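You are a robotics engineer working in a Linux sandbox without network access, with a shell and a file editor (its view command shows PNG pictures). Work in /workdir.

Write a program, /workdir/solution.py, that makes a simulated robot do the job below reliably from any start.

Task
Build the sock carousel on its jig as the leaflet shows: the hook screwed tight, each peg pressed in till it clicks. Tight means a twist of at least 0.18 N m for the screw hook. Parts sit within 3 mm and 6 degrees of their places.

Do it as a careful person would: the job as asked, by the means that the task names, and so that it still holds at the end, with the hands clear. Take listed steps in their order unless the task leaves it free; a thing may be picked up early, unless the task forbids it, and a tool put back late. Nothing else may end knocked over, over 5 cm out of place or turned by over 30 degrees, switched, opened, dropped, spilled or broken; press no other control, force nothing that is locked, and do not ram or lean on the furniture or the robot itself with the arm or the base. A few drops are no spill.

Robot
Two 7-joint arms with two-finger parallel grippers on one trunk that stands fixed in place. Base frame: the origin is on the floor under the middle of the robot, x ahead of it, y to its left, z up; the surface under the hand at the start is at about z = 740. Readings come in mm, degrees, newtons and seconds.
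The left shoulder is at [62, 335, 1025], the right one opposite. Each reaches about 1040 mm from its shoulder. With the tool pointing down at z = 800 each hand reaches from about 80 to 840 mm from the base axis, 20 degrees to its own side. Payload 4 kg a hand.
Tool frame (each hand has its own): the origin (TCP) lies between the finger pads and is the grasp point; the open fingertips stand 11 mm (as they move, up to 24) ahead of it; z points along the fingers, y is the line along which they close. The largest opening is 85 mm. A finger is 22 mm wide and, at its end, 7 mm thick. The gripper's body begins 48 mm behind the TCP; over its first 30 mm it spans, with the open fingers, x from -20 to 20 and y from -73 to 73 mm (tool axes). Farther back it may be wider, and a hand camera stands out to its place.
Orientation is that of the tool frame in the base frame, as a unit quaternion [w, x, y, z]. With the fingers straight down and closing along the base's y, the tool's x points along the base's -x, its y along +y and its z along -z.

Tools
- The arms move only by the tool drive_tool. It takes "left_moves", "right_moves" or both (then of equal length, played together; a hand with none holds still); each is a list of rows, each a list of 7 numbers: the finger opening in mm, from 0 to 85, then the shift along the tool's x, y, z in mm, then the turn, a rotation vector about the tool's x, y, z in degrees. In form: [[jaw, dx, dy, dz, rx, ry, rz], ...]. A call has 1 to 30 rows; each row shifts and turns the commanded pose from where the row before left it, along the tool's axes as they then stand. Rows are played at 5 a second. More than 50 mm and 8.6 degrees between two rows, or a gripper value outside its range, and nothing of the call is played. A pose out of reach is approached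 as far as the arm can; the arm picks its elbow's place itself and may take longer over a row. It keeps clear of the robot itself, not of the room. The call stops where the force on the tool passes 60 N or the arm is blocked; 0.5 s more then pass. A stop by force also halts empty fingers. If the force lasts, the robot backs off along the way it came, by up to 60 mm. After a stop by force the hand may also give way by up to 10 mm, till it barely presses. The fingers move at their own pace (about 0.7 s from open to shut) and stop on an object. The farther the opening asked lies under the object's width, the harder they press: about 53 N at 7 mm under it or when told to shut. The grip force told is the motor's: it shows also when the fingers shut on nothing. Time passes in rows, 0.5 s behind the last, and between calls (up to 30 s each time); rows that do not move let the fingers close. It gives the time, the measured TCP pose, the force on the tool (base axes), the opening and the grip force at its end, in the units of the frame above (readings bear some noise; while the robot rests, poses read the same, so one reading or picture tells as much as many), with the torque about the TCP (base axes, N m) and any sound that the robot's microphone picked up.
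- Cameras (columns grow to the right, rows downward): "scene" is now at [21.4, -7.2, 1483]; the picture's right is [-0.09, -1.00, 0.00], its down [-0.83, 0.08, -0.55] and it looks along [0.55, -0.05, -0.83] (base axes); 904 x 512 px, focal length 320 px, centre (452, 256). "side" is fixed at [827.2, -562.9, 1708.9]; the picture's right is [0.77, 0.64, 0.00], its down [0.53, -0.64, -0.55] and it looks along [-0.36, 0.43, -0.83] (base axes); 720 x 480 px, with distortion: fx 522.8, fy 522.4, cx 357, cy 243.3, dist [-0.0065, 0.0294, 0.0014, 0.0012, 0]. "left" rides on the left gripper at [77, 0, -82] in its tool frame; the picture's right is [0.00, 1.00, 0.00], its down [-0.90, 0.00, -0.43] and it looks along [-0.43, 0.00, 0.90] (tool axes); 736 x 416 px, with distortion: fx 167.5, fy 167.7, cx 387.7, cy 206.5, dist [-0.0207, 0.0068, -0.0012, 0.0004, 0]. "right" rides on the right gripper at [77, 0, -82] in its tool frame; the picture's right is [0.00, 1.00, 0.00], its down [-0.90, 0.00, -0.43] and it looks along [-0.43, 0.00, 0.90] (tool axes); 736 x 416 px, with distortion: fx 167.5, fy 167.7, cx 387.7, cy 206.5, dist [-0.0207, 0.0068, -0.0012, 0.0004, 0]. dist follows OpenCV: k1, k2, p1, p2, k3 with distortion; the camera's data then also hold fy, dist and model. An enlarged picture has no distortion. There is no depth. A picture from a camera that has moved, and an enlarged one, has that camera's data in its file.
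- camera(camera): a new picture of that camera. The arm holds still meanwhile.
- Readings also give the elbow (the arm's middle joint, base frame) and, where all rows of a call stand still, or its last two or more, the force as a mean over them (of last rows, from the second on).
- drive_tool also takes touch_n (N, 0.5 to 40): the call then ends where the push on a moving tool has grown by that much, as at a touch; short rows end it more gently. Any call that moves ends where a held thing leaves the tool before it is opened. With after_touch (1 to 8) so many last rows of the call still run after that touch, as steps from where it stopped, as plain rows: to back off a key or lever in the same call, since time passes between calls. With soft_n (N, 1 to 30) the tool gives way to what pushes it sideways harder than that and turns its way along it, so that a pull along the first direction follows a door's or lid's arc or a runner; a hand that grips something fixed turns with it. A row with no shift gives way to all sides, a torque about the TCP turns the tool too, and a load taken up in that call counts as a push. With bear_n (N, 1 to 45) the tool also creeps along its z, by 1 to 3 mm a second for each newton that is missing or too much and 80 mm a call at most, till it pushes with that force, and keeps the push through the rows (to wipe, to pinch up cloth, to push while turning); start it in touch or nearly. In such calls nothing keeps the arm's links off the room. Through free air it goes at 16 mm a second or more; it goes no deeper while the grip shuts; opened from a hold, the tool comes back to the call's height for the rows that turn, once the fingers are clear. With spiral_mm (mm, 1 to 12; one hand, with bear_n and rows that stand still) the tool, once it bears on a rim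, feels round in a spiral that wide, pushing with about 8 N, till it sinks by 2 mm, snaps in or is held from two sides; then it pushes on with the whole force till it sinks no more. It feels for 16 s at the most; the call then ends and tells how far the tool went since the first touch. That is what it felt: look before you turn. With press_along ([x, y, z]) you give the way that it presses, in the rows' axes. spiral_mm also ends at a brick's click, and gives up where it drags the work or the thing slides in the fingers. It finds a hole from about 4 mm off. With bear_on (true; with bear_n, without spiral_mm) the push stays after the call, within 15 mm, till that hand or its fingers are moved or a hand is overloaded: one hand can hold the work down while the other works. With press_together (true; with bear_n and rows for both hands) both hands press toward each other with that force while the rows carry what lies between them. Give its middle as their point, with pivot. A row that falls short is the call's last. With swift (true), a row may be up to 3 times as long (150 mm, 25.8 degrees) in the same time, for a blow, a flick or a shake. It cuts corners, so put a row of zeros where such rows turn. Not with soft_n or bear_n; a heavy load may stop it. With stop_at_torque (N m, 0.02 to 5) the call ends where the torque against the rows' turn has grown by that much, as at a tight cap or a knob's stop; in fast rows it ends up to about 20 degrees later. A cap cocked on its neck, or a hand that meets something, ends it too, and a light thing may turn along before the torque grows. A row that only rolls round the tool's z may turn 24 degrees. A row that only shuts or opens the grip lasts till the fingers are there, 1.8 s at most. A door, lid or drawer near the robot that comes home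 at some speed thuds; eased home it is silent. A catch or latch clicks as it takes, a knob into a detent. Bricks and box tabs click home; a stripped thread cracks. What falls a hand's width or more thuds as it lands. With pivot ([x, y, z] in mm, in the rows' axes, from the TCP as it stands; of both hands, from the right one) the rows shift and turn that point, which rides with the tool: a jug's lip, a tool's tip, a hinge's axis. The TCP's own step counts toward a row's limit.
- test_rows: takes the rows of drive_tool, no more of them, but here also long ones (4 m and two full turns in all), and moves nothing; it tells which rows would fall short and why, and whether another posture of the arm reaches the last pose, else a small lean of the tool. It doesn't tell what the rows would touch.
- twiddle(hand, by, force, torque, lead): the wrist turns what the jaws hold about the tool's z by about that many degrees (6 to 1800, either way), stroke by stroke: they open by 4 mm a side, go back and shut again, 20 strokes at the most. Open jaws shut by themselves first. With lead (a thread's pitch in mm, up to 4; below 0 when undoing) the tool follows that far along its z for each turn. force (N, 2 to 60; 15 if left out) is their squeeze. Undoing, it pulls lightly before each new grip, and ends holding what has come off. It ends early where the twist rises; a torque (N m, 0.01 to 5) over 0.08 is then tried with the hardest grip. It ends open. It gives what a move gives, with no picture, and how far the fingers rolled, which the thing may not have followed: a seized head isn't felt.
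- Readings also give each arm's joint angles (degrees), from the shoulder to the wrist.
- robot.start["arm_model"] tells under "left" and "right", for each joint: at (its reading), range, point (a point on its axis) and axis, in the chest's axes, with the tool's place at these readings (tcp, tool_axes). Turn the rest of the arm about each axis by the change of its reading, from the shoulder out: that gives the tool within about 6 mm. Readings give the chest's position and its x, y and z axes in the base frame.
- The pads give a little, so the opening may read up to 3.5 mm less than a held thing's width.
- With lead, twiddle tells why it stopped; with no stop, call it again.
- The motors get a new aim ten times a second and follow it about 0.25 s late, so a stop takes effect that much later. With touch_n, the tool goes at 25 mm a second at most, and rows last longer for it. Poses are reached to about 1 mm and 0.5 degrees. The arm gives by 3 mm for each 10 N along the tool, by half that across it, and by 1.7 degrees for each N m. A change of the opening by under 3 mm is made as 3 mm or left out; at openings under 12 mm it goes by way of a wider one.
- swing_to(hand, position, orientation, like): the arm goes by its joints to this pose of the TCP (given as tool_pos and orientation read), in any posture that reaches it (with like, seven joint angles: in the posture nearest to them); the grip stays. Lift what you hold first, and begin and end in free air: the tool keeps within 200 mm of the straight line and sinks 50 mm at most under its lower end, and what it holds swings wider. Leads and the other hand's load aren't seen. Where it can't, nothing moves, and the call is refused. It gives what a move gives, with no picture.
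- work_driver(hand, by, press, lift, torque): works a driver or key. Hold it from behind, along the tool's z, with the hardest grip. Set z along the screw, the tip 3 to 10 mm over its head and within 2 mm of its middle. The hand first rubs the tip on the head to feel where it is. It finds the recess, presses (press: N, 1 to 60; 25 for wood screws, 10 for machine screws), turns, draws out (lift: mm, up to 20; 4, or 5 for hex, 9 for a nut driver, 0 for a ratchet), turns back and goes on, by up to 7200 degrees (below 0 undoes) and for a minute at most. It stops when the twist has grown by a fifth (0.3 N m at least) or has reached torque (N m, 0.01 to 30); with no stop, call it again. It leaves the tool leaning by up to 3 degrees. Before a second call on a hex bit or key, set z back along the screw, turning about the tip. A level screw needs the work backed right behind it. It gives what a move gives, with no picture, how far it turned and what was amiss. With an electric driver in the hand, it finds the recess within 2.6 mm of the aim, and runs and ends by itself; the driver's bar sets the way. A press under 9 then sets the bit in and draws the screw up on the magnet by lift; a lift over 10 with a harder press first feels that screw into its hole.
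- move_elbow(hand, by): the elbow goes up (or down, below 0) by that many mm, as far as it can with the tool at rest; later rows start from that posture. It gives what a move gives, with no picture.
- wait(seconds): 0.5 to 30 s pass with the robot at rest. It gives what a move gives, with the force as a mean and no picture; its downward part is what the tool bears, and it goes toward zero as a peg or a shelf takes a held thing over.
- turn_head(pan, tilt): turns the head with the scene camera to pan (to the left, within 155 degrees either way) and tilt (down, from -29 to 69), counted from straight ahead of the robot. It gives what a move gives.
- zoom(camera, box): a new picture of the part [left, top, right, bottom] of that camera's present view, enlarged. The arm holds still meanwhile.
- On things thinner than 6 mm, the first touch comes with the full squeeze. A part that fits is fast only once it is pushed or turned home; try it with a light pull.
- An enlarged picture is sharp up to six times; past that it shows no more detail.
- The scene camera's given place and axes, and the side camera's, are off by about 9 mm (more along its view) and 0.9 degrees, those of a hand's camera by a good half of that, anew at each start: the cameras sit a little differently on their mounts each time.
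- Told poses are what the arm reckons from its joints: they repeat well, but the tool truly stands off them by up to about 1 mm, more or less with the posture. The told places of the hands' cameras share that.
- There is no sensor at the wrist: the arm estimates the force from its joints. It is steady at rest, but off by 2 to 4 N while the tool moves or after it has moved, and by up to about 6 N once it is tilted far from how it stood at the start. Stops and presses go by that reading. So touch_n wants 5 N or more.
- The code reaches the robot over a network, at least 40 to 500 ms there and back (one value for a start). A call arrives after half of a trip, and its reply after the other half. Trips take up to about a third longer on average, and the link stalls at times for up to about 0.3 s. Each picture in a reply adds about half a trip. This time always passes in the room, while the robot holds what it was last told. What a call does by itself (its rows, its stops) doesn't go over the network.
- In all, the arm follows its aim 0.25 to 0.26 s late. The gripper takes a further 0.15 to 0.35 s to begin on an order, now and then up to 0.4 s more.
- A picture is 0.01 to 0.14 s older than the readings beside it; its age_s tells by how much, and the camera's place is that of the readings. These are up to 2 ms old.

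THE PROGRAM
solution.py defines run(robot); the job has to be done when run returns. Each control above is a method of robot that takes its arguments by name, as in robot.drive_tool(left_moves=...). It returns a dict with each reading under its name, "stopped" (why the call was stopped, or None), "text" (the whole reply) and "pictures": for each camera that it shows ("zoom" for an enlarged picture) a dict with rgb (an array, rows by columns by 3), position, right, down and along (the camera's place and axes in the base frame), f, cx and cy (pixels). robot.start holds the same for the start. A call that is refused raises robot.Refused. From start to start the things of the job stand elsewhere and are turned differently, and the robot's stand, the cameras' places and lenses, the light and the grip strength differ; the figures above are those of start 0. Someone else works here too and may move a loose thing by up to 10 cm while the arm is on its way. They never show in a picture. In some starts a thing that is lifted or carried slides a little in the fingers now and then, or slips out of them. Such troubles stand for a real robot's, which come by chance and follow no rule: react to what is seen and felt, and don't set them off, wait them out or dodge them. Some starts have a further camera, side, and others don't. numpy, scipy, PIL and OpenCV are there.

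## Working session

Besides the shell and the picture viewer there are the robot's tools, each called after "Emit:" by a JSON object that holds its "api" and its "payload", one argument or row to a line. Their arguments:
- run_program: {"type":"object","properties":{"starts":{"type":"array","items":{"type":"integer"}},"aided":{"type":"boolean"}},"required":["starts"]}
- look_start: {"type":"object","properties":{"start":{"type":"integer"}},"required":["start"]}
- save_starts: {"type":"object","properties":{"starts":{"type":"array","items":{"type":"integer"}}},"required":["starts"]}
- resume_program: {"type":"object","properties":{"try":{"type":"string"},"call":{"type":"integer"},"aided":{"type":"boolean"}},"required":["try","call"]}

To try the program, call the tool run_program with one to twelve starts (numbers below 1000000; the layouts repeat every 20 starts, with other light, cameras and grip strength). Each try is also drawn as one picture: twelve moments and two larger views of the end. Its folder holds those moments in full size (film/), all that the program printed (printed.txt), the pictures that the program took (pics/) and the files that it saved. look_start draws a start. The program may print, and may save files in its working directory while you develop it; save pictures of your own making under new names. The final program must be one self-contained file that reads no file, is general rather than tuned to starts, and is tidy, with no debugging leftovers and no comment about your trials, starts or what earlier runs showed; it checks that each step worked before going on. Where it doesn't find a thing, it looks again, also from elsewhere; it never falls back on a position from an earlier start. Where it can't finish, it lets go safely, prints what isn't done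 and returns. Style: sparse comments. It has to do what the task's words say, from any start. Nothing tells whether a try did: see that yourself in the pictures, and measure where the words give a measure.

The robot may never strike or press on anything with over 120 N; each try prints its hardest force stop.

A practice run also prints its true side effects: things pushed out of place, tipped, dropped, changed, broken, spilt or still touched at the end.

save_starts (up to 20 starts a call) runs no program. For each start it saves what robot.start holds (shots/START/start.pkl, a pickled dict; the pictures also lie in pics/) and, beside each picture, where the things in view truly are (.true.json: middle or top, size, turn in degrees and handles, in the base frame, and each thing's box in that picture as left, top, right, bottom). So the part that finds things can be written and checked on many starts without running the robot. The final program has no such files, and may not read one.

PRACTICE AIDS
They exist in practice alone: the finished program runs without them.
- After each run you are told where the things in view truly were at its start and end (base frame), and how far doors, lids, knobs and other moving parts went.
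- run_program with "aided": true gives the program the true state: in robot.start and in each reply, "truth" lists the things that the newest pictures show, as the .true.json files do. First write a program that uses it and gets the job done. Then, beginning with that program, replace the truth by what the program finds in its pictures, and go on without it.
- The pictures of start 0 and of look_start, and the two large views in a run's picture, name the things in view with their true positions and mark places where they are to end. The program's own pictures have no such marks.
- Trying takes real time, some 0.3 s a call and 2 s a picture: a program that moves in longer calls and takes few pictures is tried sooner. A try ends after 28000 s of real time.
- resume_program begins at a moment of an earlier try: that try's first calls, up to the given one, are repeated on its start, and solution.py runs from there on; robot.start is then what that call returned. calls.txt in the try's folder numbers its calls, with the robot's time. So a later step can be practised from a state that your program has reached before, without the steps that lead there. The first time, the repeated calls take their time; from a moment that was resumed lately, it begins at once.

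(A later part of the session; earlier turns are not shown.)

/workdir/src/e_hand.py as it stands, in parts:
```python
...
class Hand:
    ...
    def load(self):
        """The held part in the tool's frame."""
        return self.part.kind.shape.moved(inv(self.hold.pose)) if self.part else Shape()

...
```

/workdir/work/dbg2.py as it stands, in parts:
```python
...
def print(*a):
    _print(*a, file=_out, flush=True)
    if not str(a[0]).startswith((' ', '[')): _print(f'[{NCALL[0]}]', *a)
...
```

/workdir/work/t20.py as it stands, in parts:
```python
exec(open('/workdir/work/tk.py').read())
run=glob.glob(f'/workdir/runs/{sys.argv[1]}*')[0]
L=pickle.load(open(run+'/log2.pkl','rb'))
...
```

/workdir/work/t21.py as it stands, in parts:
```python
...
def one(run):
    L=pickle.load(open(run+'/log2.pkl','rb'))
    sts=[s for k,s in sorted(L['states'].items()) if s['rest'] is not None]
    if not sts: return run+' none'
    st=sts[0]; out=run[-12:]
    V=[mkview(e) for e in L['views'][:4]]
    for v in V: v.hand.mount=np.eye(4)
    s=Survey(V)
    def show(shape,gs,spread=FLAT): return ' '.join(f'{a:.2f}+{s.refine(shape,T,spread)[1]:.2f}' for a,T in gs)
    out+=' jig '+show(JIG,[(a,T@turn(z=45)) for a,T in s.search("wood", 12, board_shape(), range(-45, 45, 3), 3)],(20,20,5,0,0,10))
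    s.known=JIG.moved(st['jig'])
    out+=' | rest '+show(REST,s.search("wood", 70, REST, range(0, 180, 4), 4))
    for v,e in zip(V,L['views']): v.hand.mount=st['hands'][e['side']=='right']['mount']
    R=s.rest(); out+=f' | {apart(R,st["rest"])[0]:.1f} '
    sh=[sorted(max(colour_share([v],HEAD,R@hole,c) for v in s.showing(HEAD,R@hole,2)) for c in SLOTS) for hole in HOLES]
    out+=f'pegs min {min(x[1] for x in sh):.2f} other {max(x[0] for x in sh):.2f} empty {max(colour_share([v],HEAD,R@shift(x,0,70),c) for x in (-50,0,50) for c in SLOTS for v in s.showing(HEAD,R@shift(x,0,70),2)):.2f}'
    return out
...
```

Emit:
{"api": "run_program", "payload": {
  "starts": [5,11,19,17,18,14,16,0,21,22,23,32],
  "aided": true
}}

```text
start 5: the program ran to its end; ended at 1157 s after 730 calls; force stops 0; side effects: none; picture: runs/033_start5/film.png
truly, at the start (base frame, mm): carousel hub middle [258.0, -79.0, 763.0], turned 175.0 degrees; carousel arm middle [280.0, 426.0, 746.0], turned -29.0 degrees; carousel arm middle [422.0, 306.0, 746.0], turned -4.0 degrees; carousel arm middle [393.0, 434.0, 746.0], turned 88.0 degrees; carousel arm middle [539.0, 433.0, 746.0], turned -87.0 degrees; hub cover middle [624.0, -229.0, 745.0], turned 156.0 degrees; red hanging peg middle [344.0, -113.0, 787.0], turned -76.0 degrees; yellow hanging peg middle [415.0, -147.0, 787.0], turned -76.0 degrees; red hanging peg middle [426.0, -196.0, 787.0], turned -76.0 degrees; yellow hanging peg middle [380.0, -259.0, 787.0], turned -76.0 degrees; red hanging peg middle [356.0, -162.0, 787.0], turned -76.0 degrees; yellow hanging peg middle [403.0, -99.0, 787.0], turned -76.0 degrees; red hanging peg middle [368.0, -210.0, 787.0], turned -76.0 degrees; yellow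 hanging peg middle [438.0, -244.0, 787.0], turned -76.0 degrees; screw hook middle [552.0, -108.0, 751.0], turned 128.0 degrees; peg rest middle [391.0, -179.0, 775.0], turned -76.0 degrees
truly, at the end (base frame, mm): carousel hub middle [363.0, 150.0, 833.0], turned -132.0 degrees; carousel arm middle [302.0, 89.0, 828.0], turned -136.0 degrees; carousel arm middle [424.0, 210.0, 828.0], turned 44.0 degrees; carousel arm middle [425.0, 89.0, 828.0], turned -45.0 degrees; carousel arm middle [302.0, 210.0, 828.0], turned 134.0 degrees; hub cover middle [363.0, 149.0, 839.0], turned -118.0 degrees; red hanging peg middle [299.0, 86.0, 811.0], turned -138.0 degrees; yellow hanging peg middle [464.0, 249.0, 811.0], turned 43.0 degrees; red hanging peg middle [300.0, 213.0, 811.0], turned 137.0 degrees; yellow hanging peg middle [262.0, 50.0, 811.0], turned -134.0 degrees; red hanging peg middle [428.0, 87.0, 811.0], turned -46.0 degrees; yellow hanging peg middle [464.0, 50.0, 811.0], turned -46.0 degrees; red hanging peg middle [426.0, 213.0, 811.0], turned 43.0 degrees; yellow hanging peg middle [263.0, 251.0, 811.0], turned 134.0 degrees; screw hook middle [362.0, 150.0, 885.0], turned 159.0 degrees; peg rest middle [391.0, -179.0, 775.0], turned -76.0 degrees
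[118] Trying again: the arm isn't in the left hand.
[209] Trying again: the arm isn't where it was.
[720] The carousel is built.
[730] real 1510s robot 1156.8 calls 730 views 146

start 11: the program ran to its end; ended at 1213 s after 726 calls; force stops 0; side effects: none; picture: runs/033_start11/film.png
truly, at the start (base frame, mm): carousel hub middle [693.0, -17.0, 763.0], turned 108.0 degrees; carousel arm middle [558.0, 374.0, 746.0], turned 54.0 degrees; carousel arm middle [380.0, 366.0, 746.0], turned 56.0 degrees; carousel arm middle [703.0, 269.0, 746.0], turned 102.0 degrees; carousel arm middle [565.0, 150.0, 746.0], turned -11.0 degrees; hub cover middle [562.0, -502.0, 745.0], turned 9.0 degrees; red hanging peg middle [498.0, -178.0, 787.0], turned -91.0 degrees; yellow hanging peg middle [557.0, -229.0, 787.0], turned -91.0 degrees; red hanging peg middle [556.0, -279.0, 787.0], turned -91.0 degrees; yellow hanging peg middle [495.0, -328.0, 787.0], turned -91.0 degrees; red hanging peg middle [497.0, -228.0, 787.0], turned -91.0 degrees; yellow hanging peg middle [558.0, -179.0, 787.0], turned -91.0 degrees; red hanging peg middle [496.0, -278.0, 787.0], turned -91.0 degrees; yellow hanging peg middle [555.0, -329.0, 787.0], turned -91.0 degrees; screw hook middle [429.0, -496.0, 751.0], turned -39.0 degrees; peg rest middle [527.0, -253.0, 775.0], turned -91.0 degrees
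truly, at the end (base frame, mm): carousel hub middle [463.0, 0.0, 833.0], turned 42.0 degrees; carousel arm middle [524.0, -61.0, 828.0], turned -44.0 degrees; carousel arm middle [524.0, 60.0, 828.0], turned 45.0 degrees; carousel arm middle [403.0, 61.0, 828.0], turned 135.0 degrees; carousel arm middle [403.0, -60.0, 828.0], turned -134.0 degrees; hub cover middle [462.0, 0.0, 839.0], turned 128.0 degrees; red hanging peg middle [400.0, -63.0, 811.0], turned -134.0 degrees; yellow hanging peg middle [363.0, 100.0, 811.0], turned 138.0 degrees; red hanging peg middle [527.0, 63.0, 811.0], turned 45.0 degrees; yellow hanging peg middle [564.0, -100.0, 811.0], turned -43.0 degrees; red hanging peg middle [400.0, 64.0, 811.0], turned -43.0 degrees; yellow hanging peg middle [363.0, -100.0, 811.0], turned 46.0 degrees; red hanging peg middle [527.0, -64.0, 811.0], turned 136.0 degrees; yellow hanging peg middle [564.0, 100.0, 811.0], turned 45.0 degrees; screw hook middle [462.0, 0.0, 885.0], turned 164.0 degrees; peg rest middle [527.0, -253.0, 775.0], turned -91.0 degrees
[99] Trying again: the arm isn't in the left hand.
[716] The carousel is built.
[726] real 1669s robot 1212.7 calls 726 views 134

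start 19: the program ran to its end; ended at 1687 s after 1177 calls; force stops 0; side effects: none; picture: runs/033_start19/film.png
truly, at the start (base frame, mm): carousel hub middle [621.0, -234.0, 763.0], turned 16.0 degrees; carousel arm middle [484.0, 346.0, 746.0], turned -99.0 degrees; carousel arm middle [611.0, 376.0, 746.0], turned 4.0 degrees; carousel arm middle [620.0, -19.0, 746.0], turned 79.0 degrees; carousel arm middle [665.0, 233.0, 746.0], turned -177.0 degrees; hub cover middle [357.0, -180.0, 745.0], turned -92.0 degrees; red hanging peg middle [437.0, -291.0, 787.0], turned -76.0 degrees; yellow hanging peg middle [507.0, -325.0, 787.0], turned -76.0 degrees; red hanging peg middle [519.0, -374.0, 787.0], turned -76.0 degrees; yellow hanging peg middle [473.0, -437.0, 787.0], turned -76.0 degrees; red hanging peg middle [449.0, -340.0, 787.0], turned -76.0 degrees; yellow hanging peg middle [495.0, -277.0, 787.0], turned -76.0 degrees; red hanging peg middle [461.0, -388.0, 787.0], turned -76.0 degrees; yellow hanging peg middle [531.0, -423.0, 787.0], turned -76.0 degrees; screw hook middle [572.0, -143.0, 751.0], turned 77.0 degrees; peg rest middle [484.0, -357.0, 775.0], turned -76.0 degrees
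truly, at the end (base frame, mm): carousel hub middle [463.0, 0.0, 833.0], turned 42.0 degrees; carousel arm middle [403.0, 61.0, 828.0], turned 135.0 degrees; carousel arm middle [524.0, -61.0, 828.0], turned -44.0 degrees; carousel arm middle [525.0, 61.0, 828.0], turned 45.0 degrees; carousel arm middle [402.0, -61.0, 828.0], turned -134.0 degrees; hub cover middle [462.0, 1.0, 839.0], turned 100.0 degrees; red hanging peg middle [399.0, -64.0, 811.0], turned 46.0 degrees; yellow hanging peg middle [363.0, 101.0, 811.0], turned 136.0 degrees; red hanging peg middle [528.0, 64.0, 811.0], turned 46.0 degrees; yellow hanging peg middle [564.0, -100.0, 811.0], turned -45.0 degrees; red hanging peg middle [400.0, 64.0, 811.0], turned 135.0 degrees; yellow hanging peg middle [363.0, -101.0, 811.0], turned -134.0 degrees; red hanging peg middle [526.0, -64.0, 811.0], turned 135.0 degrees; yellow hanging peg middle [564.0, 101.0, 811.0], turned 47.0 degrees; screw hook middle [462.0, 0.0, 885.0], turned 166.0 degrees; peg rest middle [484.0, -357.0, 775.0], turned -76.0 degrees
[201] Trying again: the hands can't meet to pass the hook.
[670] Trying again: the yellow peg isn't in the right hand.
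[756] Trying again: the right hand can't take the yellow peg.
[809] Trying again: the right hand can't take the yellow peg.
[865] Trying again: the right hand can't take the yellow peg.
[876] Trying again: the yellow peg isn't in the left hand.
[955] Trying again: the right hand can't take the yellow peg.
[1003] Trying again: the yellow peg isn't in the left hand.
[1167] The carousel is built.
[1177] real 2345s robot 1686.5 calls 1177 views 226

start 17: the program ran to its end; ended at 1014 s after 620 calls; force stops 0; side effects: none; picture: runs/033_start17/film.png
truly, at the start (base frame, mm): carousel hub middle [545.0, -52.0, 763.0], turned -144.0 degrees; carousel arm middle [332.0, 411.0, 746.0], turned 108.0 degrees; carousel arm middle [554.0, 105.0, 746.0], turned 139.0 degrees; carousel arm middle [362.0, 283.0, 746.0], turned 15.0 degrees; carousel arm middle [276.0, 192.0, 746.0], turned -155.0 degrees; hub cover middle [539.0, -169.0, 745.0], turned -75.0 degrees; red hanging peg middle [379.0, -299.0, 787.0], turned -61.0 degrees; yellow hanging peg middle [456.0, -313.0, 787.0], turned -61.0 degrees; red hanging peg middle [480.0, -357.0, 787.0], turned -61.0 degrees; yellow hanging peg middle [452.0, -430.0, 787.0], turned -61.0 degrees; red hanging peg middle [403.0, -343.0, 787.0], turned -61.0 degrees; yellow hanging peg middle [431.0, -270.0, 787.0], turned -61.0 degrees; red hanging peg middle [428.0, -386.0, 787.0], turned -61.0 degrees; yellow hanging peg middle [505.0, -400.0, 787.0], turned -61.0 degrees; screw hook middle [303.0, -149.0, 751.0], turned 72.0 degrees; peg rest middle [442.0, -350.0, 775.0], turned -61.0 degrees
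truly, at the end (base frame, mm): carousel hub middle [363.0, 0.0, 833.0], turned -46.0 degrees; carousel arm middle [424.0, -60.0, 828.0], turned -45.0 degrees; carousel arm middle [424.0, 61.0, 828.0], turned 45.0 degrees; carousel arm middle [302.0, -60.0, 828.0], turned -135.0 degrees; carousel arm middle [301.0, 61.0, 828.0], turned 135.0 degrees; hub cover middle [362.0, 0.0, 839.0], turned -68.0 degrees; red hanging peg middle [299.0, -63.0, 811.0], turned 43.0 degrees; yellow hanging peg middle [463.0, -100.0, 811.0], turned -48.0 degrees; red hanging peg middle [427.0, 64.0, 811.0], turned 43.0 degrees; yellow hanging peg middle [262.0, 101.0, 811.0], turned -44.0 degrees; red hanging peg middle [427.0, -63.0, 811.0], turned -48.0 degrees; yellow hanging peg middle [262.0, -100.0, 811.0], turned 45.0 degrees; red hanging peg middle [299.0, 64.0, 811.0], turned -45.0 degrees; yellow hanging peg middle [464.0, 100.0, 811.0], turned 45.0 degrees; screw hook middle [362.0, 1.0, 885.0], turned 125.0 degrees; peg rest middle [442.0, -350.0, 775.0], turned -61.0 degrees
[610] The carousel is built.
[620] real 1494s robot 1013.5 calls 620 views 121

start 18: the program ran to its end; ended at 1532 s after 853 calls; force stops 0; side effects: none; picture: runs/033_start18/film.png
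truly, at the start (base frame, mm): carousel hub middle [503.0, -330.0, 763.0], turned -110.0 degrees; carousel arm middle [527.0, 431.0, 746.0], turned 72.0 degrees; carousel arm middle [651.0, 370.0, 746.0], turned 94.0 degrees; carousel arm middle [455.0, 384.0, 746.0], turned 94.0 degrees; carousel arm middle [769.0, 315.0, 746.0], turned -105.0 degrees; hub cover middle [804.0, 27.0, 745.0], turned -165.0 degrees; red hanging peg middle [586.0, -174.0, 787.0], turned -90.0 degrees; yellow hanging peg middle [646.0, -224.0, 787.0], turned -90.0 degrees; red hanging peg middle [646.0, -274.0, 787.0], turned -90.0 degrees; yellow hanging peg middle [586.0, -324.0, 787.0], turned -90.0 degrees; red hanging peg middle [586.0, -224.0, 787.0], turned -90.0 degrees; yellow hanging peg middle [646.0, -174.0, 787.0], turned -90.0 degrees; red hanging peg middle [586.0, -274.0, 787.0], turned -90.0 degrees; yellow hanging peg middle [646.0, -324.0, 787.0], turned -90.0 degrees; screw hook middle [774.0, -162.0, 751.0], turned 66.0 degrees; peg rest middle [616.0, -249.0, 775.0], turned -90.0 degrees
truly, at the end (base frame, mm): carousel hub middle [613.0, 100.0, 833.0], turned -138.0 degrees; carousel arm middle [674.0, 161.0, 828.0], turned 45.0 degrees; carousel arm middle [674.0, 39.0, 828.0], turned -44.0 degrees; carousel arm middle [552.0, 161.0, 828.0], turned 136.0 degrees; carousel arm middle [552.0, 40.0, 828.0], turned -135.0 degrees; hub cover middle [612.0, 101.0, 839.0], turned 118.0 degrees; red hanging peg middle [677.0, 163.0, 811.0], turned -134.0 degrees; yellow hanging peg middle [512.0, 200.0, 811.0], turned -45.0 degrees; red hanging peg middle [677.0, 36.0, 811.0], turned -45.0 degrees; yellow hanging peg middle [715.0, 0.0, 811.0], turned -44.0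 degrees; red hanging peg middle [549.0, 37.0, 811.0], turned 45.0 degrees; yellow hanging peg middle [513.0, 0.0, 811.0], turned 46.0 degrees; red hanging peg middle [549.0, 164.0, 811.0], turned -44.0 degrees; yellow hanging peg middle [714.0, 200.0, 811.0], turned 47.0 degrees; screw hook middle [613.0, 100.0, 885.0], turned -117.0 degrees; peg rest middle [616.0, -249.0, 775.0], turned -90.0 degrees
[843] The carousel is built.
[853] real 2050s robot 1531.9 calls 853 views 160

start 14: the program ran to its end; ended at 1215 s after 625 calls; force stops 0; side effects: none; picture: runs/033_start14/film.png
truly, at the start (base frame, mm): carousel hub middle [664.0, -112.0, 763.0], turned 61.0 degrees; carousel arm middle [690.0, 215.0, 746.0], turned 151.0 degrees; carousel arm middle [490.0, 308.0, 746.0], turned -119.0 degrees; carousel arm middle [588.0, 383.0, 746.0], turned -81.0 degrees; carousel arm middle [660.0, 369.0, 746.0], turned 100.0 degrees; hub cover middle [714.0, 0.0, 745.0], turned 89.0 degrees; red hanging peg middle [478.0, -146.0, 787.0], turned -79.0 degrees; yellow hanging peg middle [547.0, -183.0, 787.0], turned -79.0 degrees; red hanging peg middle [557.0, -232.0, 787.0], turned -79.0 degrees; yellow hanging peg middle [508.0, -293.0, 787.0], turned -79.0 degrees; red hanging peg middle [488.0, -195.0, 787.0], turned -79.0 degrees; yellow hanging peg middle [537.0, -134.0, 787.0], turned -79.0 degrees; red hanging peg middle [498.0, -244.0, 787.0], turned -79.0 degrees; yellow hanging peg middle [567.0, -281.0, 787.0], turned -79.0 degrees; screw hook middle [667.0, -287.0, 751.0], turned 162.0 degrees; peg rest middle [523.0, -213.0, 775.0], turned -79.0 degrees
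truly, at the end (base frame, mm): carousel hub middle [513.0, 50.0, 833.0], turned -135.0 degrees; carousel arm middle [452.0, 111.0, 828.0], turned 135.0 degrees; carousel arm middle [452.0, -10.0, 828.0], turned -135.0 degrees; carousel arm middle [574.0, 111.0, 828.0], turned 45.0 degrees; carousel arm middle [574.0, -10.0, 828.0], turned -44.0 degrees; hub cover middle [513.0, 50.0, 839.0], turned 11.0 degrees; red hanging peg middle [576.0, 113.0, 811.0], turned 45.0 degrees; yellow hanging peg middle [413.0, -50.0, 811.0], turned 47.0 degrees; red hanging peg middle [577.0, -13.0, 811.0], turned 134.0 degrees; yellow hanging peg middle [413.0, 151.0, 811.0], turned -44.0 degrees; red hanging peg middle [449.0, -13.0, 811.0], turned 45.0 degrees; yellow hanging peg middle [613.0, 150.0, 811.0], turned 45.0 degrees; red hanging peg middle [450.0, 114.0, 811.0], turned -42.0 degrees; yellow hanging peg middle [614.0, -50.0, 811.0], turned -45.0 degrees; screw hook middle [512.0, 49.0, 885.0], turned -143.0 degrees; peg rest middle [523.0, -213.0, 775.0], turned -79.0 degrees
[615] The carousel is built.
[625] real 1645s robot 1214.7 calls 625 views 119

start 16: the program ran to its end; ended at 1443 s after 989 calls; force stops 0; side effects: none; picture: runs/033_start16/film.png
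truly, at the start (base frame, mm): carousel hub middle [396.0, -234.0, 763.0], turned -166.0 degrees; carousel arm middle [395.0, 343.0, 746.0], turned -80.0 degrees; carousel arm middle [499.0, 366.0, 746.0], turned -81.0 degrees; carousel arm middle [603.0, 220.0, 746.0], turned 138.0 degrees; carousel arm middle [614.0, 417.0, 746.0], turned 51.0 degrees; hub cover middle [710.0, 82.0, 745.0], turned -124.0 degrees; red hanging peg middle [485.0, -227.0, 787.0], turned -88.0 degrees; yellow hanging peg middle [546.0, -275.0, 787.0], turned -88.0 degrees; red hanging peg middle [548.0, -325.0, 787.0], turned -88.0 degrees; yellow hanging peg middle [489.0, -377.0, 787.0], turned -88.0 degrees; red hanging peg middle [486.0, -277.0, 787.0], turned -88.0 degrees; yellow hanging peg middle [545.0, -225.0, 787.0], turned -88.0 degrees; red hanging peg middle [488.0, -327.0, 787.0], turned -88.0 degrees; yellow hanging peg middle [549.0, -375.0, 787.0], turned -88.0 degrees; screw hook middle [717.0, -113.0, 751.0], turned -55.0 degrees; peg rest middle [517.0, -301.0, 775.0], turned -88.0 degrees
truly, at the end (base frame, mm): carousel hub middle [513.0, 50.0, 833.0], turned -139.0 degrees; carousel arm middle [452.0, -10.0, 828.0], turned -134.0 degrees; carousel arm middle [574.0, -11.0, 828.0], turned -44.0 degrees; carousel arm middle [453.0, 112.0, 828.0], turned 135.0 degrees; carousel arm middle [574.0, 111.0, 828.0], turned 46.0 degrees; hub cover middle [512.0, 50.0, 839.0], turned -71.0 degrees; red hanging peg middle [449.0, -13.0, 811.0], turned 46.0 degrees; yellow hanging peg middle [413.0, 151.0, 811.0], turned 135.0 degrees; red hanging peg middle [577.0, 113.0, 811.0], turned 46.0 degrees; yellow hanging peg middle [615.0, -50.0, 811.0], turned -44.0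 degrees; red hanging peg middle [450.0, 114.0, 811.0], turned -44.0 degrees; yellow hanging peg middle [413.0, -50.0, 811.0], turned 46.0 degrees; red hanging peg middle [577.0, -14.0, 811.0], turned -44.0 degrees; yellow hanging peg middle [613.0, 151.0, 811.0], turned 45.0 degrees; screw hook middle [513.0, 50.0, 885.0], turned -135.0 degrees; peg rest middle [518.0, -301.0, 775.0], turned -88.0 degrees
[153] Trying again: the arm isn't where it was.
[602] Trying again: the yellow peg doesn't go in.
[697] Trying again: the yellow peg doesn't go in.
[746] Trying again: the yellow peg may have tipped over.
[979] The carousel is built.
[989] real 1961s robot 1442.5 calls 989 views 202

start 0: the program ran to its end; ended at 1091 s after 669 calls; force stops 0; side effects: none; picture: runs/033_start0/film.png
truly, at the start (base frame, mm): carousel hub middle [621.0, -120.0, 763.0], turned 48.0 degrees; carousel arm middle [403.0, 220.0, 746.0], turned 57.0 degrees; carousel arm middle [657.0, 194.0, 746.0], turned -67.0 degrees; carousel arm middle [517.0, 270.0, 746.0], turned -108.0 degrees; carousel arm middle [725.0, 437.0, 746.0], turned -78.0 degrees; hub cover middle [487.0, -458.0, 745.0], turned 24.0 degrees; red hanging peg middle [410.0, -183.0, 787.0], turned -87.0 degrees; yellow hanging peg middle [473.0, -229.0, 787.0], turned -87.0 degrees; red hanging peg middle [475.0, -279.0, 787.0], turned -87.0 degrees; yellow hanging peg middle [419.0, -333.0, 787.0], turned -87.0 degrees; red hanging peg middle [413.0, -233.0, 787.0], turned -87.0 degrees; yellow hanging peg middle [470.0, -179.0, 787.0], turned -87.0 degrees; red hanging peg middle [416.0, -283.0, 787.0], turned -87.0 degrees; yellow hanging peg middle [478.0, -329.0, 787.0],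 turned -87.0 degrees; screw hook middle [581.0, -246.0, 751.0], turned 168.0 degrees; peg rest middle [444.0, -256.0, 775.0], turned -87.0 degrees
truly, at the end (base frame, mm): carousel hub middle [513.0, 50.0, 833.0], turned 135.0 degrees; carousel arm middle [453.0, 111.0, 828.0], turned 135.0 degrees; carousel arm middle [453.0, -10.0, 828.0], turned -135.0 degrees; carousel arm middle [574.0, 111.0, 828.0], turned 45.0 degrees; carousel arm middle [574.0, -10.0, 828.0], turned -45.0 degrees; hub cover middle [513.0, 50.0, 839.0], turned 33.0 degrees; red hanging peg middle [577.0, 114.0, 811.0], turned 48.0 degrees; yellow hanging peg middle [413.0, -49.0, 811.0], turned 46.0 degrees; red hanging peg middle [577.0, -13.0, 811.0], turned -44.0 degrees; yellow hanging peg middle [413.0, 150.0, 811.0], turned -44.0 degrees; red hanging peg middle [450.0, -13.0, 811.0], turned 45.0 degrees; yellow hanging peg middle [614.0, 151.0, 811.0], turned 46.0 degrees; red hanging peg middle [450.0, 114.0, 811.0], turned -45.0 degrees; yellow hanging peg middle [614.0, -50.0, 811.0], turned -47.0 degrees; screw hook middle [513.0, 50.0, 885.0], turned -116.0 degrees; peg rest middle [444.0, -256.0, 775.0], turned -87.0 degrees
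[659] The carousel is built.
[669] real 1522s robot 1090.5 calls 669 views 119

start 21: the program ran to its end; ended at 2365 s after 1460 calls; force stops 0; side effects: none; picture: runs/033_start21/film.png
truly, at the start (base frame, mm): carousel hub middle [640.0, -13.0, 763.0], turned 86.0 degrees; carousel arm middle [455.0, 357.0, 746.0], turned -172.0 degrees; carousel arm middle [314.0, 304.0, 746.0], turned 90.0 degrees; carousel arm middle [447.0, 215.0, 746.0], turned -120.0 degrees; carousel arm middle [573.0, 226.0, 746.0], turned 41.0 degrees; hub cover middle [710.0, -257.0, 745.0], turned -79.0 degrees; red hanging peg middle [471.0, -215.0, 787.0], turned -80.0 degrees; yellow hanging peg middle [539.0, -253.0, 787.0], turned -80.0 degrees; red hanging peg middle [548.0, -303.0, 787.0], turned -80.0 degrees; yellow hanging peg middle [498.0, -363.0, 787.0], turned -80.0 degrees; red hanging peg middle [480.0, -264.0, 787.0], turned -80.0 degrees; yellow hanging peg middle [530.0, -204.0, 787.0], turned -80.0 degrees; red hanging peg middle [489.0, -313.0, 787.0], turned -80.0 degrees; yellow hanging peg middle [557.0, -352.0, 787.0], turned -80.0 degrees; screw hook middle [445.0, -485.0, 751.0], turned -96.0 degrees; peg rest middle [514.0, -283.0, 775.0], turned -80.0 degrees
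truly, at the end (base frame, mm): carousel hub middle [414.0, 0.0, 833.0], turned 135.0 degrees; carousel arm middle [352.0, -61.0, 828.0], turned -135.0 degrees; carousel arm middle [353.0, 60.0, 828.0], turned 135.0 degrees; carousel arm middle [474.0, -60.0, 828.0], turned -44.0 degrees; carousel arm middle [474.0, 61.0, 828.0], turned 46.0 degrees; hub cover middle [413.0, 0.0, 839.0], turned -32.0 degrees; red hanging peg middle [350.0, -64.0, 811.0], turned 45.0 degrees; yellow hanging peg middle [515.0, -100.0, 812.0], turned 138.0 degrees; red hanging peg middle [477.0, 63.0, 811.0], turned 48.0 degrees; yellow hanging peg middle [513.0, 101.0, 812.0], turned 47.0 degrees; red hanging peg middle [350.0, 63.0, 811.0], turned 134.0 degrees; yellow hanging peg middle [314.0, 100.0, 812.0], turned -43.0 degrees; red hanging peg middle [477.0, -63.0, 811.0], turned 138.0 degrees; yellow hanging peg middle [349.0, 206.0, 746.0], turned -159.0 degrees; screw hook middle [413.0, 0.0, 885.0], turned -166.0 degrees; peg rest middle [514.0, -283.0, 775.0], turned -80.0 degrees
[485] SABOTAGE yellow peg row 2/19 from [ 556.5 -352.9  923.6]
[486] Trying again: the yellow peg isn't in the right hand.
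[554] Trying again: the yellow peg isn't where it was.
[604] Trying again: the fingers met something on the way to the yellow peg.
[727] Trying again: the left hand can't take the yellow peg.
[782] Trying again: the left hand can't take the yellow peg.
[837] Trying again: the left hand can't take the yellow peg.
[892] Trying again: the left hand can't take the yellow peg.
[947] Trying again: the left hand can't take the yellow peg.
[1002] Trying again: the left hand can't take the yellow peg.
[1057] Trying again: the left hand can't take the yellow peg.
[1112] Trying again: the left hand can't take the yellow peg.
[1166] Trying again: the left hand can't take the yellow peg.
[1221] Trying again: the left hand can't take the yellow peg.
[1275] Trying again: the left hand can't take the yellow peg.
[1329] Trying again: the left hand can't take the yellow peg.
[1383] Trying again: the left hand can't take the yellow peg.
[1440] Trying again: the left hand can't take the yellow peg.
[1440] Stopped: one step failed again and again. Not done: yellow peg, yellow peg, yellow peg, yellow peg
[1454] Clearing up: the yellow peg may have tipped over.
[1460] real 2912s robot 2365.1 calls 1460 views 328

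start 22: the program ran to its end; ended at 1048 s after 679 calls; force stops 0; side effects: none; picture: runs/033_start22/film.png
truly, at the start (base frame, mm): carousel hub middle [494.0, -275.0, 763.0], turned -48.0 degrees; carousel arm middle [226.0, 167.0, 746.0], turned -113.0 degrees; carousel arm middle [574.0, 167.0, 746.0], turned -112.0 degrees; carousel arm middle [385.0, 333.0, 746.0], turned -64.0 degrees; carousel arm middle [399.0, 134.0, 746.0], turned -3.0 degrees; hub cover middle [243.0, -345.0, 745.0], turned -142.0 degrees; red hanging peg middle [334.0, -297.0, 787.0], turned -85.0 degrees; yellow hanging peg middle [397.0, -342.0, 787.0], turned -85.0 degrees; red hanging peg middle [401.0, -392.0, 787.0], turned -85.0 degrees; yellow hanging peg middle [345.0, -447.0, 787.0], turned -85.0 degrees; red hanging peg middle [338.0, -347.0, 787.0], turned -85.0 degrees; yellow hanging peg middle [393.0, -293.0, 787.0], turned -85.0 degrees; red hanging peg middle [341.0, -397.0, 787.0], turned -85.0 degrees; yellow hanging peg middle [405.0, -442.0, 787.0], turned -85.0 degrees; screw hook middle [539.0, -449.0, 751.0], turned -11.0 degrees; peg rest middle [369.0, -370.0, 775.0], turned -85.0 degrees
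truly, at the end (base frame, mm): carousel hub middle [363.0, -50.0, 833.0], turned -46.0 degrees; carousel arm middle [302.0, -112.0, 828.0], turned -135.0 degrees; carousel arm middle [303.0, 10.0, 828.0], turned 135.0 degrees; carousel arm middle [424.0, 10.0, 828.0], turned 45.0 degrees; carousel arm middle [424.0, -111.0, 828.0], turned -45.0 degrees; hub cover middle [363.0, -49.0, 839.0], turned 143.0 degrees; red hanging peg middle [299.0, -114.0, 811.0], turned -135.0 degrees; yellow hanging peg middle [463.0, -151.0, 811.0], turned -43.0 degrees; red hanging peg middle [427.0, -114.0, 811.0], turned 136.0 degrees; yellow hanging peg middle [262.0, -151.0, 811.0], turned 46.0 degrees; red hanging peg middle [300.0, 13.0, 811.0], turned 136.0 degrees; yellow hanging peg middle [263.0, 50.0, 811.0], turned -45.0 degrees; red hanging peg middle [426.0, 13.0, 811.0], turned 45.0 degrees; yellow hanging peg middle [463.0, 50.0, 811.0], turned 48.0 degrees; screw hook middle [362.0, -50.0, 885.0], turned -158.0 degrees; peg rest middle [369.0, -370.0, 775.0], turned -85.0 degrees
[542] SABOTAGE yellow peg row 3/6 from [ 346.8 -450.4  839.5]
[543] Trying again: the yellow peg isn't in the right hand.
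[669] The carousel is built.
[679] real 1493s robot 1048.0 calls 679 views 132

start 23: the program ran to its end; ended at 2628 s after 1429 calls; force stops 0; side effects: none; picture: runs/033_start23/film.png
truly, at the start (base frame, mm): carousel hub middle [340.0, -133.0, 763.0], turned -144.0 degrees; carousel arm middle [366.0, 289.0, 746.0], turned 60.0 degrees; carousel arm middle [266.0, 203.0, 746.0], turned 77.0 degrees; carousel arm middle [461.0, 362.0, 746.0], turned -88.0 degrees; carousel arm middle [578.0, 284.0, 746.0], turned -59.0 degrees; hub cover middle [369.0, -414.0, 745.0], turned -161.0 degrees; red hanging peg middle [437.0, -152.0, 787.0], turned -89.0 degrees; yellow hanging peg middle [498.0, -201.0, 787.0], turned -89.0 degrees; red hanging peg middle [499.0, -251.0, 787.0], turned -89.0 degrees; yellow hanging peg middle [440.0, -302.0, 787.0], turned -89.0 degrees; red hanging peg middle [438.0, -202.0, 787.0], turned -89.0 degrees; yellow hanging peg middle [497.0, -151.0, 787.0], turned -89.0 degrees; red hanging peg middle [439.0, -252.0, 787.0], turned -89.0 degrees; yellow hanging peg middle [500.0, -301.0, 787.0], turned -89.0 degrees; screw hook middle [612.0, -135.0, 751.0], turned -21.0 degrees; peg rest middle [468.0, -227.0, 775.0], turned -89.0 degrees
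truly, at the end (base frame, mm): carousel hub middle [413.0, 50.0, 833.0], turned -136.0 degrees; carousel arm middle [353.0, 111.0, 828.0], turned 135.0 degrees; carousel arm middle [474.0, 111.0, 828.0], turned 45.0 degrees; carousel arm middle [353.0, -10.0, 828.0], turned -135.0 degrees; carousel arm middle [474.0, -11.0, 828.0], turned -44.0 degrees; hub cover middle [413.0, 51.0, 839.0], turned 124.0 degrees; red hanging peg middle [478.0, -13.0, 812.0], turned 135.0 degrees; yellow hanging peg middle [498.0, -201.0, 787.0], turned -89.0 degrees; red hanging peg middle [477.0, 114.0, 812.0], turned 46.0 degrees; yellow hanging peg middle [440.0, -302.0, 787.0], turned -89.0 degrees; red hanging peg middle [350.0, 114.0, 812.0], turned -42.0 degrees; yellow hanging peg middle [497.0, -151.0, 787.0], turned -89.0 degrees; red hanging peg middle [374.0, -317.0, 746.0], turned -164.0 degrees; yellow hanging peg middle [500.0, -301.0, 787.0], turned -89.0 degrees; screw hook middle [413.0, 50.0, 885.0], turned -138.0 degrees; peg rest middle [468.0, -227.0, 775.0], turned -89.0 degrees
[95] Trying again: the arm isn't in the left hand.
[193] Trying again: the left hand can't get there that way.
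[409] SABOTAGE red peg row 0/16 from [ 439.4 -252.3  925.1]
[411] Trying again: the red peg isn't in the right hand.
[468] SABOTAGE red peg row 1/12 from [ 439.6 -250.8  923.5]
[469] Trying again: the red peg isn't in the right hand.
[578] Trying again: no red peg is seen where a hand can get at it.
[644] Trying again: no red peg is seen where a hand can get at it.
[709] Trying again: no red peg is seen where a hand can get at it.
[774] Trying again: no red peg is seen where a hand can get at it.
[839] Trying again: no red peg is seen where a hand can get at it.
[904] Trying again: no red peg is seen where a hand can get at it.
[969] Trying again: no red peg is seen where a hand can get at it.
[1034] Trying again: no red peg is seen where a hand can get at it.
[1099] Trying again: no red peg is seen where a hand can get at it.
[1164] Trying again: no red peg is seen where a hand can get at it.
[1229] Trying again: no red peg is seen where a hand can get at it.
[1294] Trying again: no red peg is seen where a hand can get at it.
[1359] Trying again: no red peg is seen where a hand can get at it.
[1424] Trying again: no red peg is seen where a hand can get at it.
[1424] Stopped: one step failed again and again. Not done: red peg, red peg, red peg, red peg, yellow peg, yellow peg, yellow peg, yellow peg
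[1429] real 2639s robot 2627.8 calls 1429 views 364

start 32: the program ran to its end; ended at 2771 s after 1704 calls; force stops 1, the hardest at 60 N; side effects: pc peg red3 is still touched; picture: runs/033_start32/film.png
truly, at the start (base frame, mm): carousel hub middle [586.0, 169.0, 763.0], turned -162.0 degrees; carousel arm middle [314.0, 302.0, 746.0], turned -3.0 degrees; carousel arm middle [448.0, 416.0, 746.0], turned 56.0 degrees; carousel arm middle [290.0, 462.0, 746.0], turned 85.0 degrees; carousel arm middle [438.0, 517.0, 746.0], turned 1.0 degrees; hub cover middle [316.0, -355.0, 745.0], turned 146.0 degrees; red hanging peg middle [343.0, -79.0, 787.0], turned -97.0 degrees; yellow hanging peg middle [397.0, -136.0, 787.0], turned -97.0 degrees; red hanging peg middle [391.0, -185.0, 787.0], turned -97.0 degrees; yellow hanging peg middle [325.0, -228.0, 787.0], turned -97.0 degrees; red hanging peg middle [337.0, -128.0, 787.0], turned -97.0 degrees; yellow hanging peg middle [403.0, -86.0, 787.0], turned -97.0 degrees; red hanging peg middle [331.0, -178.0, 787.0], turned -97.0 degrees; yellow hanging peg middle [385.0, -235.0, 787.0], turned -97.0 degrees; screw hook middle [507.0, -58.0, 751.0], turned -139.0 degrees; peg rest middle [364.0, -157.0, 775.0], turned -97.0 degrees
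truly, at the end (base frame, mm): carousel hub middle [413.0, 150.0, 833.0], turned -136.0 degrees; carousel arm middle [474.0, 211.0, 828.0], turned 46.0 degrees; carousel arm middle [352.0, 211.0, 828.0], turned 136.0 degrees; carousel arm middle [351.0, 89.0, 828.0], turned -135.0 degrees; carousel arm middle [474.0, 89.0, 828.0], turned -45.0 degrees; hub cover middle [412.0, 150.0, 839.0], turned 26.0 degrees; red hanging peg middle [476.0, 86.0, 811.0], turned -46.0 degrees; yellow hanging peg middle [419.0, -219.0, 787.0], turned -98.0 degrees; red hanging peg middle [349.0, 214.0, 811.0], turned 135.0 degrees; yellow hanging peg middle [343.0, -309.0, 787.0], turned -98.0 degrees; red hanging peg middle [476.0, 214.0, 811.0], turned 45.0 degrees; yellow hanging peg middle [424.0, -169.0, 787.0], turned -98.0 degrees; red hanging peg middle [-52.0, 160.0, 750.0], turned 6.0 degrees; yellow hanging peg middle [402.0, -319.0, 787.0], turned -98.0 degrees; screw hook middle [413.0, 150.0, 885.0], turned 124.0 degrees; peg rest middle [384.0, -241.0, 775.0], turned -98.0 degrees
[93] SABOTAGE arm row 1/4 from [430.1 516.7 767.5]
[94] Trying again: the arm isn't in the left hand.
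[224] Trying again: the right hand was stopped on its way.
[274] Trying again: the right hand was stopped on its way.
[774] Trying again: a red peg didn't click.
[848] Trying again: no red peg is seen where a hand can get at it.
[919] Trying again: no red peg is seen where a hand can get at it.
[990] Trying again: no red peg is seen where a hand can get at it.
[1061] Trying again: no red peg is seen where a hand can get at it.
[1132] Trying again: no red peg is seen where a hand can get at it.
[1203] Trying again: no red peg is seen where a hand can get at it.
[1274] Trying again: no red peg is seen where a hand can get at it.
[1345] Trying again: no red peg is seen where a hand can get at it.
[1416] Trying again: no red peg is seen where a hand can get at it.
[1487] Trying again: no red peg is seen where a hand can get at it.
[1558] Trying again: no red peg is seen where a hand can get at it.
[1629] Trying again: no red peg is seen where a hand can get at it.
[1700] Trying again: no red peg is seen where a hand can get at it.
[1700] Stopped: one step failed again and again. Not done: red peg, yellow peg, yellow peg, yellow peg, yellow peg
[1704] real 3734s robot 2771.3 calls 1704 views 379
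```

```bash
cd /workdir; awk '/^\[1[6-9][0-9]\]|^\[2[0-9][0-9]\]/{p=1} /^\[3[0-9][0-9]\]/{p=0} p' runs/033_start32/trace.txt | grep -v "twist\|review\|^    v.* sits" | cut -c1-260 | head -60
```

```text
[162] t240.1 grasp 
    v44 sight [-0.18 -0.18  0.  ] rv[-0.   -0.    0.07] 0.87 x 0.94
    v44 sight [-0.52  0.16  0.  ] rv[-0.    0.    0.09] 0.64 x 0.66
    v44 sight [-0.15 -0.18  0.  ] rv[0.   0.   0.07] 0.83 x 0.90
    v44 sight [-0.49  0.16  0.  ] rv[ 0.  -0.   0.1] 0.72 x 0.63
    v45 sight [-0.07 -0.58  0.  ] rv[0.   0.   0.01] 0.94 x 0.98
    v45 sight [0.13 0.61 0.  ] rv[0.   0.   0.03] 0.61 x 0.61
    v45 sight [-0.1 -0.6  0. ] rv[0.   0.   0.02] 0.93 x 0.78
    v45 sight [0.13 0.61 0.  ] rv[0.   0.   0.03] 0.71 x 0.58
    v46 sight [0.2  0.21 0.  ] rv[0.   0.   0.16] 0.87 x 0.97
    v46 sight [-0.18 -0.22  0.  ] rv[0.   0.   0.16] 0.61 x 0.59
    pick left arm [443.6 408.1 767.6] gap 20.0 lean 0 posture [ 391.   25. -134.]
    v47 check_held [-0.32 -0.18 -0.64] rv[ 0.1   0.66 -0.08] 0.93 x 0.93
[176] t268.8 insert left arm#2 
    v48 check_held [0.36 0.16 0.14] rv[-0.07 -0.73 -0.05] 0.90 x 0.89
    v49 locate [ 0.72 -0.7  -0.  ] rv[ 0.   -0.    0.16] 0.96 x 0.75
      [184] t281.5 left [357.8 205.6 849.8] F[-1.1, 0.1, 2.8] gap 20 heard None  touch
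    miss [-0.17  0.36  0.49] F [-1.1  0.1  2.8] posture [350.  34. -21.]
    v50 inspect [ 0.59 -0.38  0.45] rv[-2.14 -0.13  0.16] 0.94 x 0.94
[187] t284.3 grasp 
    v51 sight [-0.06  0.27  0.  ] rv[ 0.    0.   -0.06] 0.80 x 0.94
    v51 sight [ 0.2  -0.31  0.  ] rv[-0.    0.   -0.02] 0.63 x 0.68
    v51 sight [0.34 0.27 0.  ] rv[ 0.   -0.   -0.07] 0.79 x 0.90
    v51 sight [ 0.2  -0.31  0.  ] rv[-0.   -0.   -0.02] 0.71 x 0.65
    v52 sight [0.32 0.   0.  ] rv[ 0.   -0.   -0.02] 0.76 x 0.87
    v52 sight [ 1.62 -0.01  0.  ] rv[ 0.   -0.   -0.02] 0.54 x 0.60
    pick left arm [429.1 517.3 767.8] gap 20.0 lean 0 posture [411.  27. -25.]
    v53 check_held [ 0.49 -0.23 -1.23] rv[ 0.18 -0.02  0.38] 0.86 x 0.92
[196] t295.8 insert left arm#4 
    v54 check_held [0.22 0.13 2.14] rv[-0.02 -1.11 -0.28] 0.92 x 0.88
      [205] t311.6 left [466.8  95.  851.4] F[-1.7, -1.3, 2.1] gap 20 heard None  touch
    miss [-0.13 -0.01  1.12] F [-1.7 -1.3  2.1] posture [485.  46. -15.]
    v56 inspect [ 0.15 -0.5   0.72] rv[-0.46  0.41  0.24] 0.90 x 0.97
[208] t314.2 grasp 
    v57 sight [-0.45 -1.32  0.  ] rv[ 0.    0.   -0.15] 0.82 x 0.96
    v57 sight [0.72 1.3  0.  ] rv[ 0.    0.   -0.12] 0.68 x 0.61
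    v57 sight [-0.46 -1.32  0.  ] rv[ 0.    0.   -0.15] 0.86 x 0.84
    v57 sight [0.68 1.3  0.  ] rv[ 0.    0.   -0.12] 0.76 x 0.57
    v58 sight [ 0.6  -0.11  0.  ] rv[ 0.   -0.   -0.01] 0.83 x 0.93
    v58 sight [-0.84  0.08  0.  ] rv[ 0.   -0.    0.02] 0.63 x 0.61
    v58 sight [ 0.61 -0.13  0.  ] rv[-0.  0.  0.] 0.89 x 0.82
    v58 sight [-0.77  0.08  0.  ] rv[0.   0.   0.02] 0.71 x 0.58
    v59 sight [-0.33 -0.38  0.  ] rv[-0.   -0.    0.08] 0.95 x 0.85
    v59 sight [-0.08  0.17  0.  ] rv[ 0.    0.   -0.08] 0.84 x 0.54
    pick left arm [292.7 497.9 769.9] gap 20.0 lean 17 posture [352.  34.  33.]
    v60 check_held [ 1.03 -0.1  -0.33] rv[-0.04 -0.23 -0.28] 0.93 x 0.78
[220] t336.7 pass_on left arm#3
      [224] t348.9 right [ 409.7 -384.5  930.8] F[0.0, 0.4, 3.0] gap 42 heard None  stopped in row 11 (right hand): the arm was blocked; the commanded pose is now the measured one
Trying again: the right hand was stopped on its way.
      [226] t351.6 right [ 405.1 -381.   938.3] F[-0.6, 1.5, 3.8] gap 42 heard None  stopped in row 5 (right hand): the arm was blocked (forearm on something outside); the commanded pose is now the measured one
[233] t364.8 survey 
    DDD.D..........
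    [('hook', 532, -92, 754, 96), ('cover', 314, -355, 740, 0)] yyrryryr missing []
[268] t405.7 pass_on left arm#3
      TRUTH [272] left carousel arm in hand [-27.56  -0.18  33.17] -> [-28.81  -0.66  31.27] at [403.0, -250.0, 885.0] tilt 91 gap 20.0
      [274] t429.8 right [ 408.8 -373.6  930.6] F[-1.2, 0.9, 3.3] gap 42 heard None  stopped in row 11 (right hand): the arm was blocked; the commanded pose is now the measured one
Trying again: the right hand was stopped on its way.
      [276] t432.3 right [ 405.3 -370.9  935.8] F[-0.2, 1.0, 1.9] gap 42 heard None  stopped in row 4 (right hand): the arm was blocked (forearm on something outside); the commanded pose is now the measured one
[283] t445.9 survey 
    DDD.D..........
```

```bash
cd /workdir && awk '/^\[[56][0-9][0-9]\]|^\[7[0-9][0-9]\]/{p=1} /^\[8[5-9][0-9]\]/{p=0} p' runs/033_start32/trace.txt | grep -v "twist\|^    v.* review" | cut -c1-220 | head -120
```

```text
[571] t915.6 grasp 
    v104 sight [ 0.34  3.36 -0.97] rv[ 0.    0.   -0.58] 0.92 x 0.77
    v105 sight [ 0.34  0.55 -0.6 ] rv[0.  0.  0.1] 0.92 x 0.87
    pick left red peg [ 357.6 -208.4  837.1] gap 13.9 lean 0 posture [632.  65. -37.]
    v106 check_held [ 0.67 -0.06 -0.14] rv[-0.04  0.84  0.15] 0.94 x 0.47
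[582] t934.0 insert left red peg#7 
    v107 check_held [ 0.32 -0.23 -0.41] rv[-0.19 -0.22 -0.01] 0.97 x 0.46
    v108 locate [ 0.16 -0.85  0.  ] rv[ 0.  -0.   0.2] 0.91 x 0.90
    miss [ 0.16 -0.63  1.14] F [-3.4 -0.8  5.2] posture [459.  46.  61.]
    v109 inspect [-0.11  0.18  1.11] rv[-0.85  0.52 -0.44] 0.95 x 0.91
[594] t958.1 grasp 
    v110 sight [ 0.8   0.03 -0.94] rv[0.   0.   5.79] 0.95 x 0.53
    v111 sight [ 0.35  0.49 -0.41] rv[0.   0.   0.49] 1.00 x 0.70
    pick right red peg [ 410.3 -271.2  838.3] gap 13.9 lean 1 posture [ 374.   34. -102.]
    v112 check_held [-0.23 -0.05  0.51] rv[-0.06  0.57 -0.53] 0.89 x 0.42
[605] t973.6 insert right red peg#8 
    v113 check_held [0.31 0.08 0.14] rv[ 0.01 -0.32 -0.04] 0.94 x 0.38
    v114 locate [ 0.06 -1.1   0.  ] rv[ 0.   -0.    0.47] 0.94 x 0.91
    miss [-0.18 -0.51  0.21] F [ 1.7 -1.6  4.4] posture [637.  68.  72.]
    v115 inspect [-0.27 -0.23  1.  ] rv[ 1.18  1.39 -0.12] 0.99 x 0.75
[620] t1004.6 grasp 
    v116 sight [-0.11  2.29 -0.06] rv[0.   0.   0.35] 0.86 x 0.84
    v117 sight [-0.14  0.88 -0.2 ] rv[ 0.    0.   -1.14] 0.96 x 0.93
    pick left red peg [ 364.2 -160.9  837.6] gap 13.9 lean 0 posture [593.  59. -39.]
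    v118 check_held [-1.04 -0.52 -0.28] rv[-0.45  0.85  0.57] 0.94 x 0.67
[631] t1025.8 insert left red peg#10 
    v119 check_held [-0.14 -0.01  0.47] rv[-0.04 -0.52  0.26] 0.86 x 0.57
    v120 locate [ 0.06 -0.06  0.  ] rv[0.   0.   0.86] 0.82 x 0.90
    miss [0.19 0.26 0.05] F [-3.5  0.8  4.2] posture [510.  52. -11.]
    v121 inspect [-0.25 -0.52  0.72] rv[-0.95  0.2   1.24] 0.92 x 0.49
[642] t1043.4 grasp 
    v122 sight [ 0.18  2.59 -0.6 ] rv[ 0.    0.   -0.33] 0.92 x 0.73
    v123 sight [ 0.14  1.42 -0.57] rv[ 0.    0.   -0.14] 0.99 x 0.86
    pick left red peg [ 351.3 -259.7  838.1] gap 13.9 lean 0 posture [673.  73. -34.]
    v124 check_held [-0.66 -0.09  0.55] rv[ 0.01  0.57 -0.1 ] 0.97 x 0.39
[651] t1055.5 insert left red peg#9 
    v125 check_held [-0.54  0.04  1.13] rv[-0.01 -0.16  0.15] 0.98 x 0.43
    v126 locate [0.23 0.44 0.  ] rv[-0.   -0.    0.77] 0.95 x 0.89
    miss [ 0.4   0.47 -0.38] F [0.4 2.3 1.4] posture [409.  42. -92.]
    v127 inspect [-1.42  0.05  0.67] rv[-0.66 -0.04 -0.06] 0.92 x 0.88
[665] t1081.2 press 
    v128 locate [0.08 0.27 0.  ] rv[ 0.   -0.    0.89] 0.89 x 0.85
      [678] t1100.5 left [477.7 214.1 871.7] F[-5.4, -0.2, 29.1] gap 0 heard snap  None
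[681] t1104.9 press 
    v129 locate [ 0.06 -0.65  0.  ] rv[ 0.   -0.    0.93] 0.99 x 0.82
      [698] t1125.8 right [350.5 214.  871.7] F[-1.5, -1.7, 25.9] gap 0 heard snap  None
[701] t1130.3 press 
    v130 locate [ 0.26 -0.11  0.  ] rv[0.   0.   1.02] 0.86 x 0.80
      [711] t1146.1 left [476.7  85.5 872. ] F[-1.9, 0.8, 0.0] gap 0 heard snap  stopped in row 2 (left hand): the force on the tool passed its limit at 60 N (the readings are from after the stop); the commanded pose is 
[713] t1149.8 press 
    v131 locate [ 0.  -0.6  0. ] rv[ 0.   -0.    0.05] 0.66 x 0.96
Trying again: a red peg didn't click.
[781] t1231.9 survey 
[795] t1249.6 review 
    DDDDDDDDD.D....
  traces#0 red []
  traces#1 red []
  traces#2 red []
    [] yyyy missing ['red peg']
[848] t1335.9 grasp 
Trying again: no red peg is seen where a hand can get at it.
```

```bash
cd /workdir && sed -n 700,716p runs/033_start32/calls.txt | cut -c1-330; cat > work/tq.py <<'E'
# usage: tq.py run name-prefix [from to]: truth changes of things
import pickle,sys,glob,numpy as np
L=pickle.load(open(glob.glob(f'/workdir/runs/{sys.argv[1]}*')[0]+'/log2.pkl','rb'))
a,b=(int(x) for x in sys.argv[3:5]) if len(sys.argv)>3 else (0,9999)
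last=None
for e in L['truth']:
    c=sorted((tuple(int(x) for x in t['centre']),t['tilt']) for t in e['truth'] if t['name'].startswith(sys.argv[2]))
    if c and a<=e['call']<=b and (last is None or any(min(np.abs(np.subtract(x[0],y[0])).max() for y in last)>2 for x in c)):
        print(e['call'],e['t'],[x for x in c if last is None or min(np.abs(np.subtract(x[0],y[0])).max() for y in last)>2],'L',e['left'][:3,3].round(),'R',e['right'][:3,3].round(),e['gaps']); last=c
E
python work/tq.py 033_start32 "peg rest"; python work/tq.py 033_start32 "red" 660 800
```

```text
700 1128.4 s drive_tool
701 1130.3 s drive_tool
702 1130.6 s test_rows
703 1135.1 s drive_tool
704 1135.4 s test_rows
705 1139.0 s drive_tool
706 1139.2 s zoom
707 1141.0 s drive_tool
708 1142.1 s drive_tool
709 1144.0 s drive_tool
710 1145.0 s drive_tool
711 1146.1 s drive_tool
712 1147.2 s drive_tool
713 1149.8 s drive_tool
714 1150.1 s test_rows
715 1153.8 s drive_tool
716 1154.0 s zoom
1 1.1 [((364, -157, 775), 0)] L [ 458.  292. 1081.] R [ 442. -126. 1074.] (85.3, 85.3)
222 345.9 [((373, -200, 775), 0)] L [ 401. -228.  920.] R [ 430. -481. 1021.] (20.0, 42.0)
272 426.7 [((385, -241, 775), 0)] L [ 402. -226.  920.] R [ 428. -480. 1017.] (20.0, 85.3)
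660 1069.8 [((348, 86, 876), 0), ((349, 214, 812), 0), ((476, 214, 812), 0), ((477, 86, 812), 0)] L [348.  86. 927.] R [ 431. -480. 1020.] (13.9, 36.5)
662 1078.6 [((348, 86, 813), 0)] L [348.  86. 864.] R [ 431. -480. 1020.] (13.9, 36.5)
711 1146.1 [((-52, 160, 750), 81)] L [477.  86. 872.] R [ 427. -480. 1020.] (0.0, 0.0)
```

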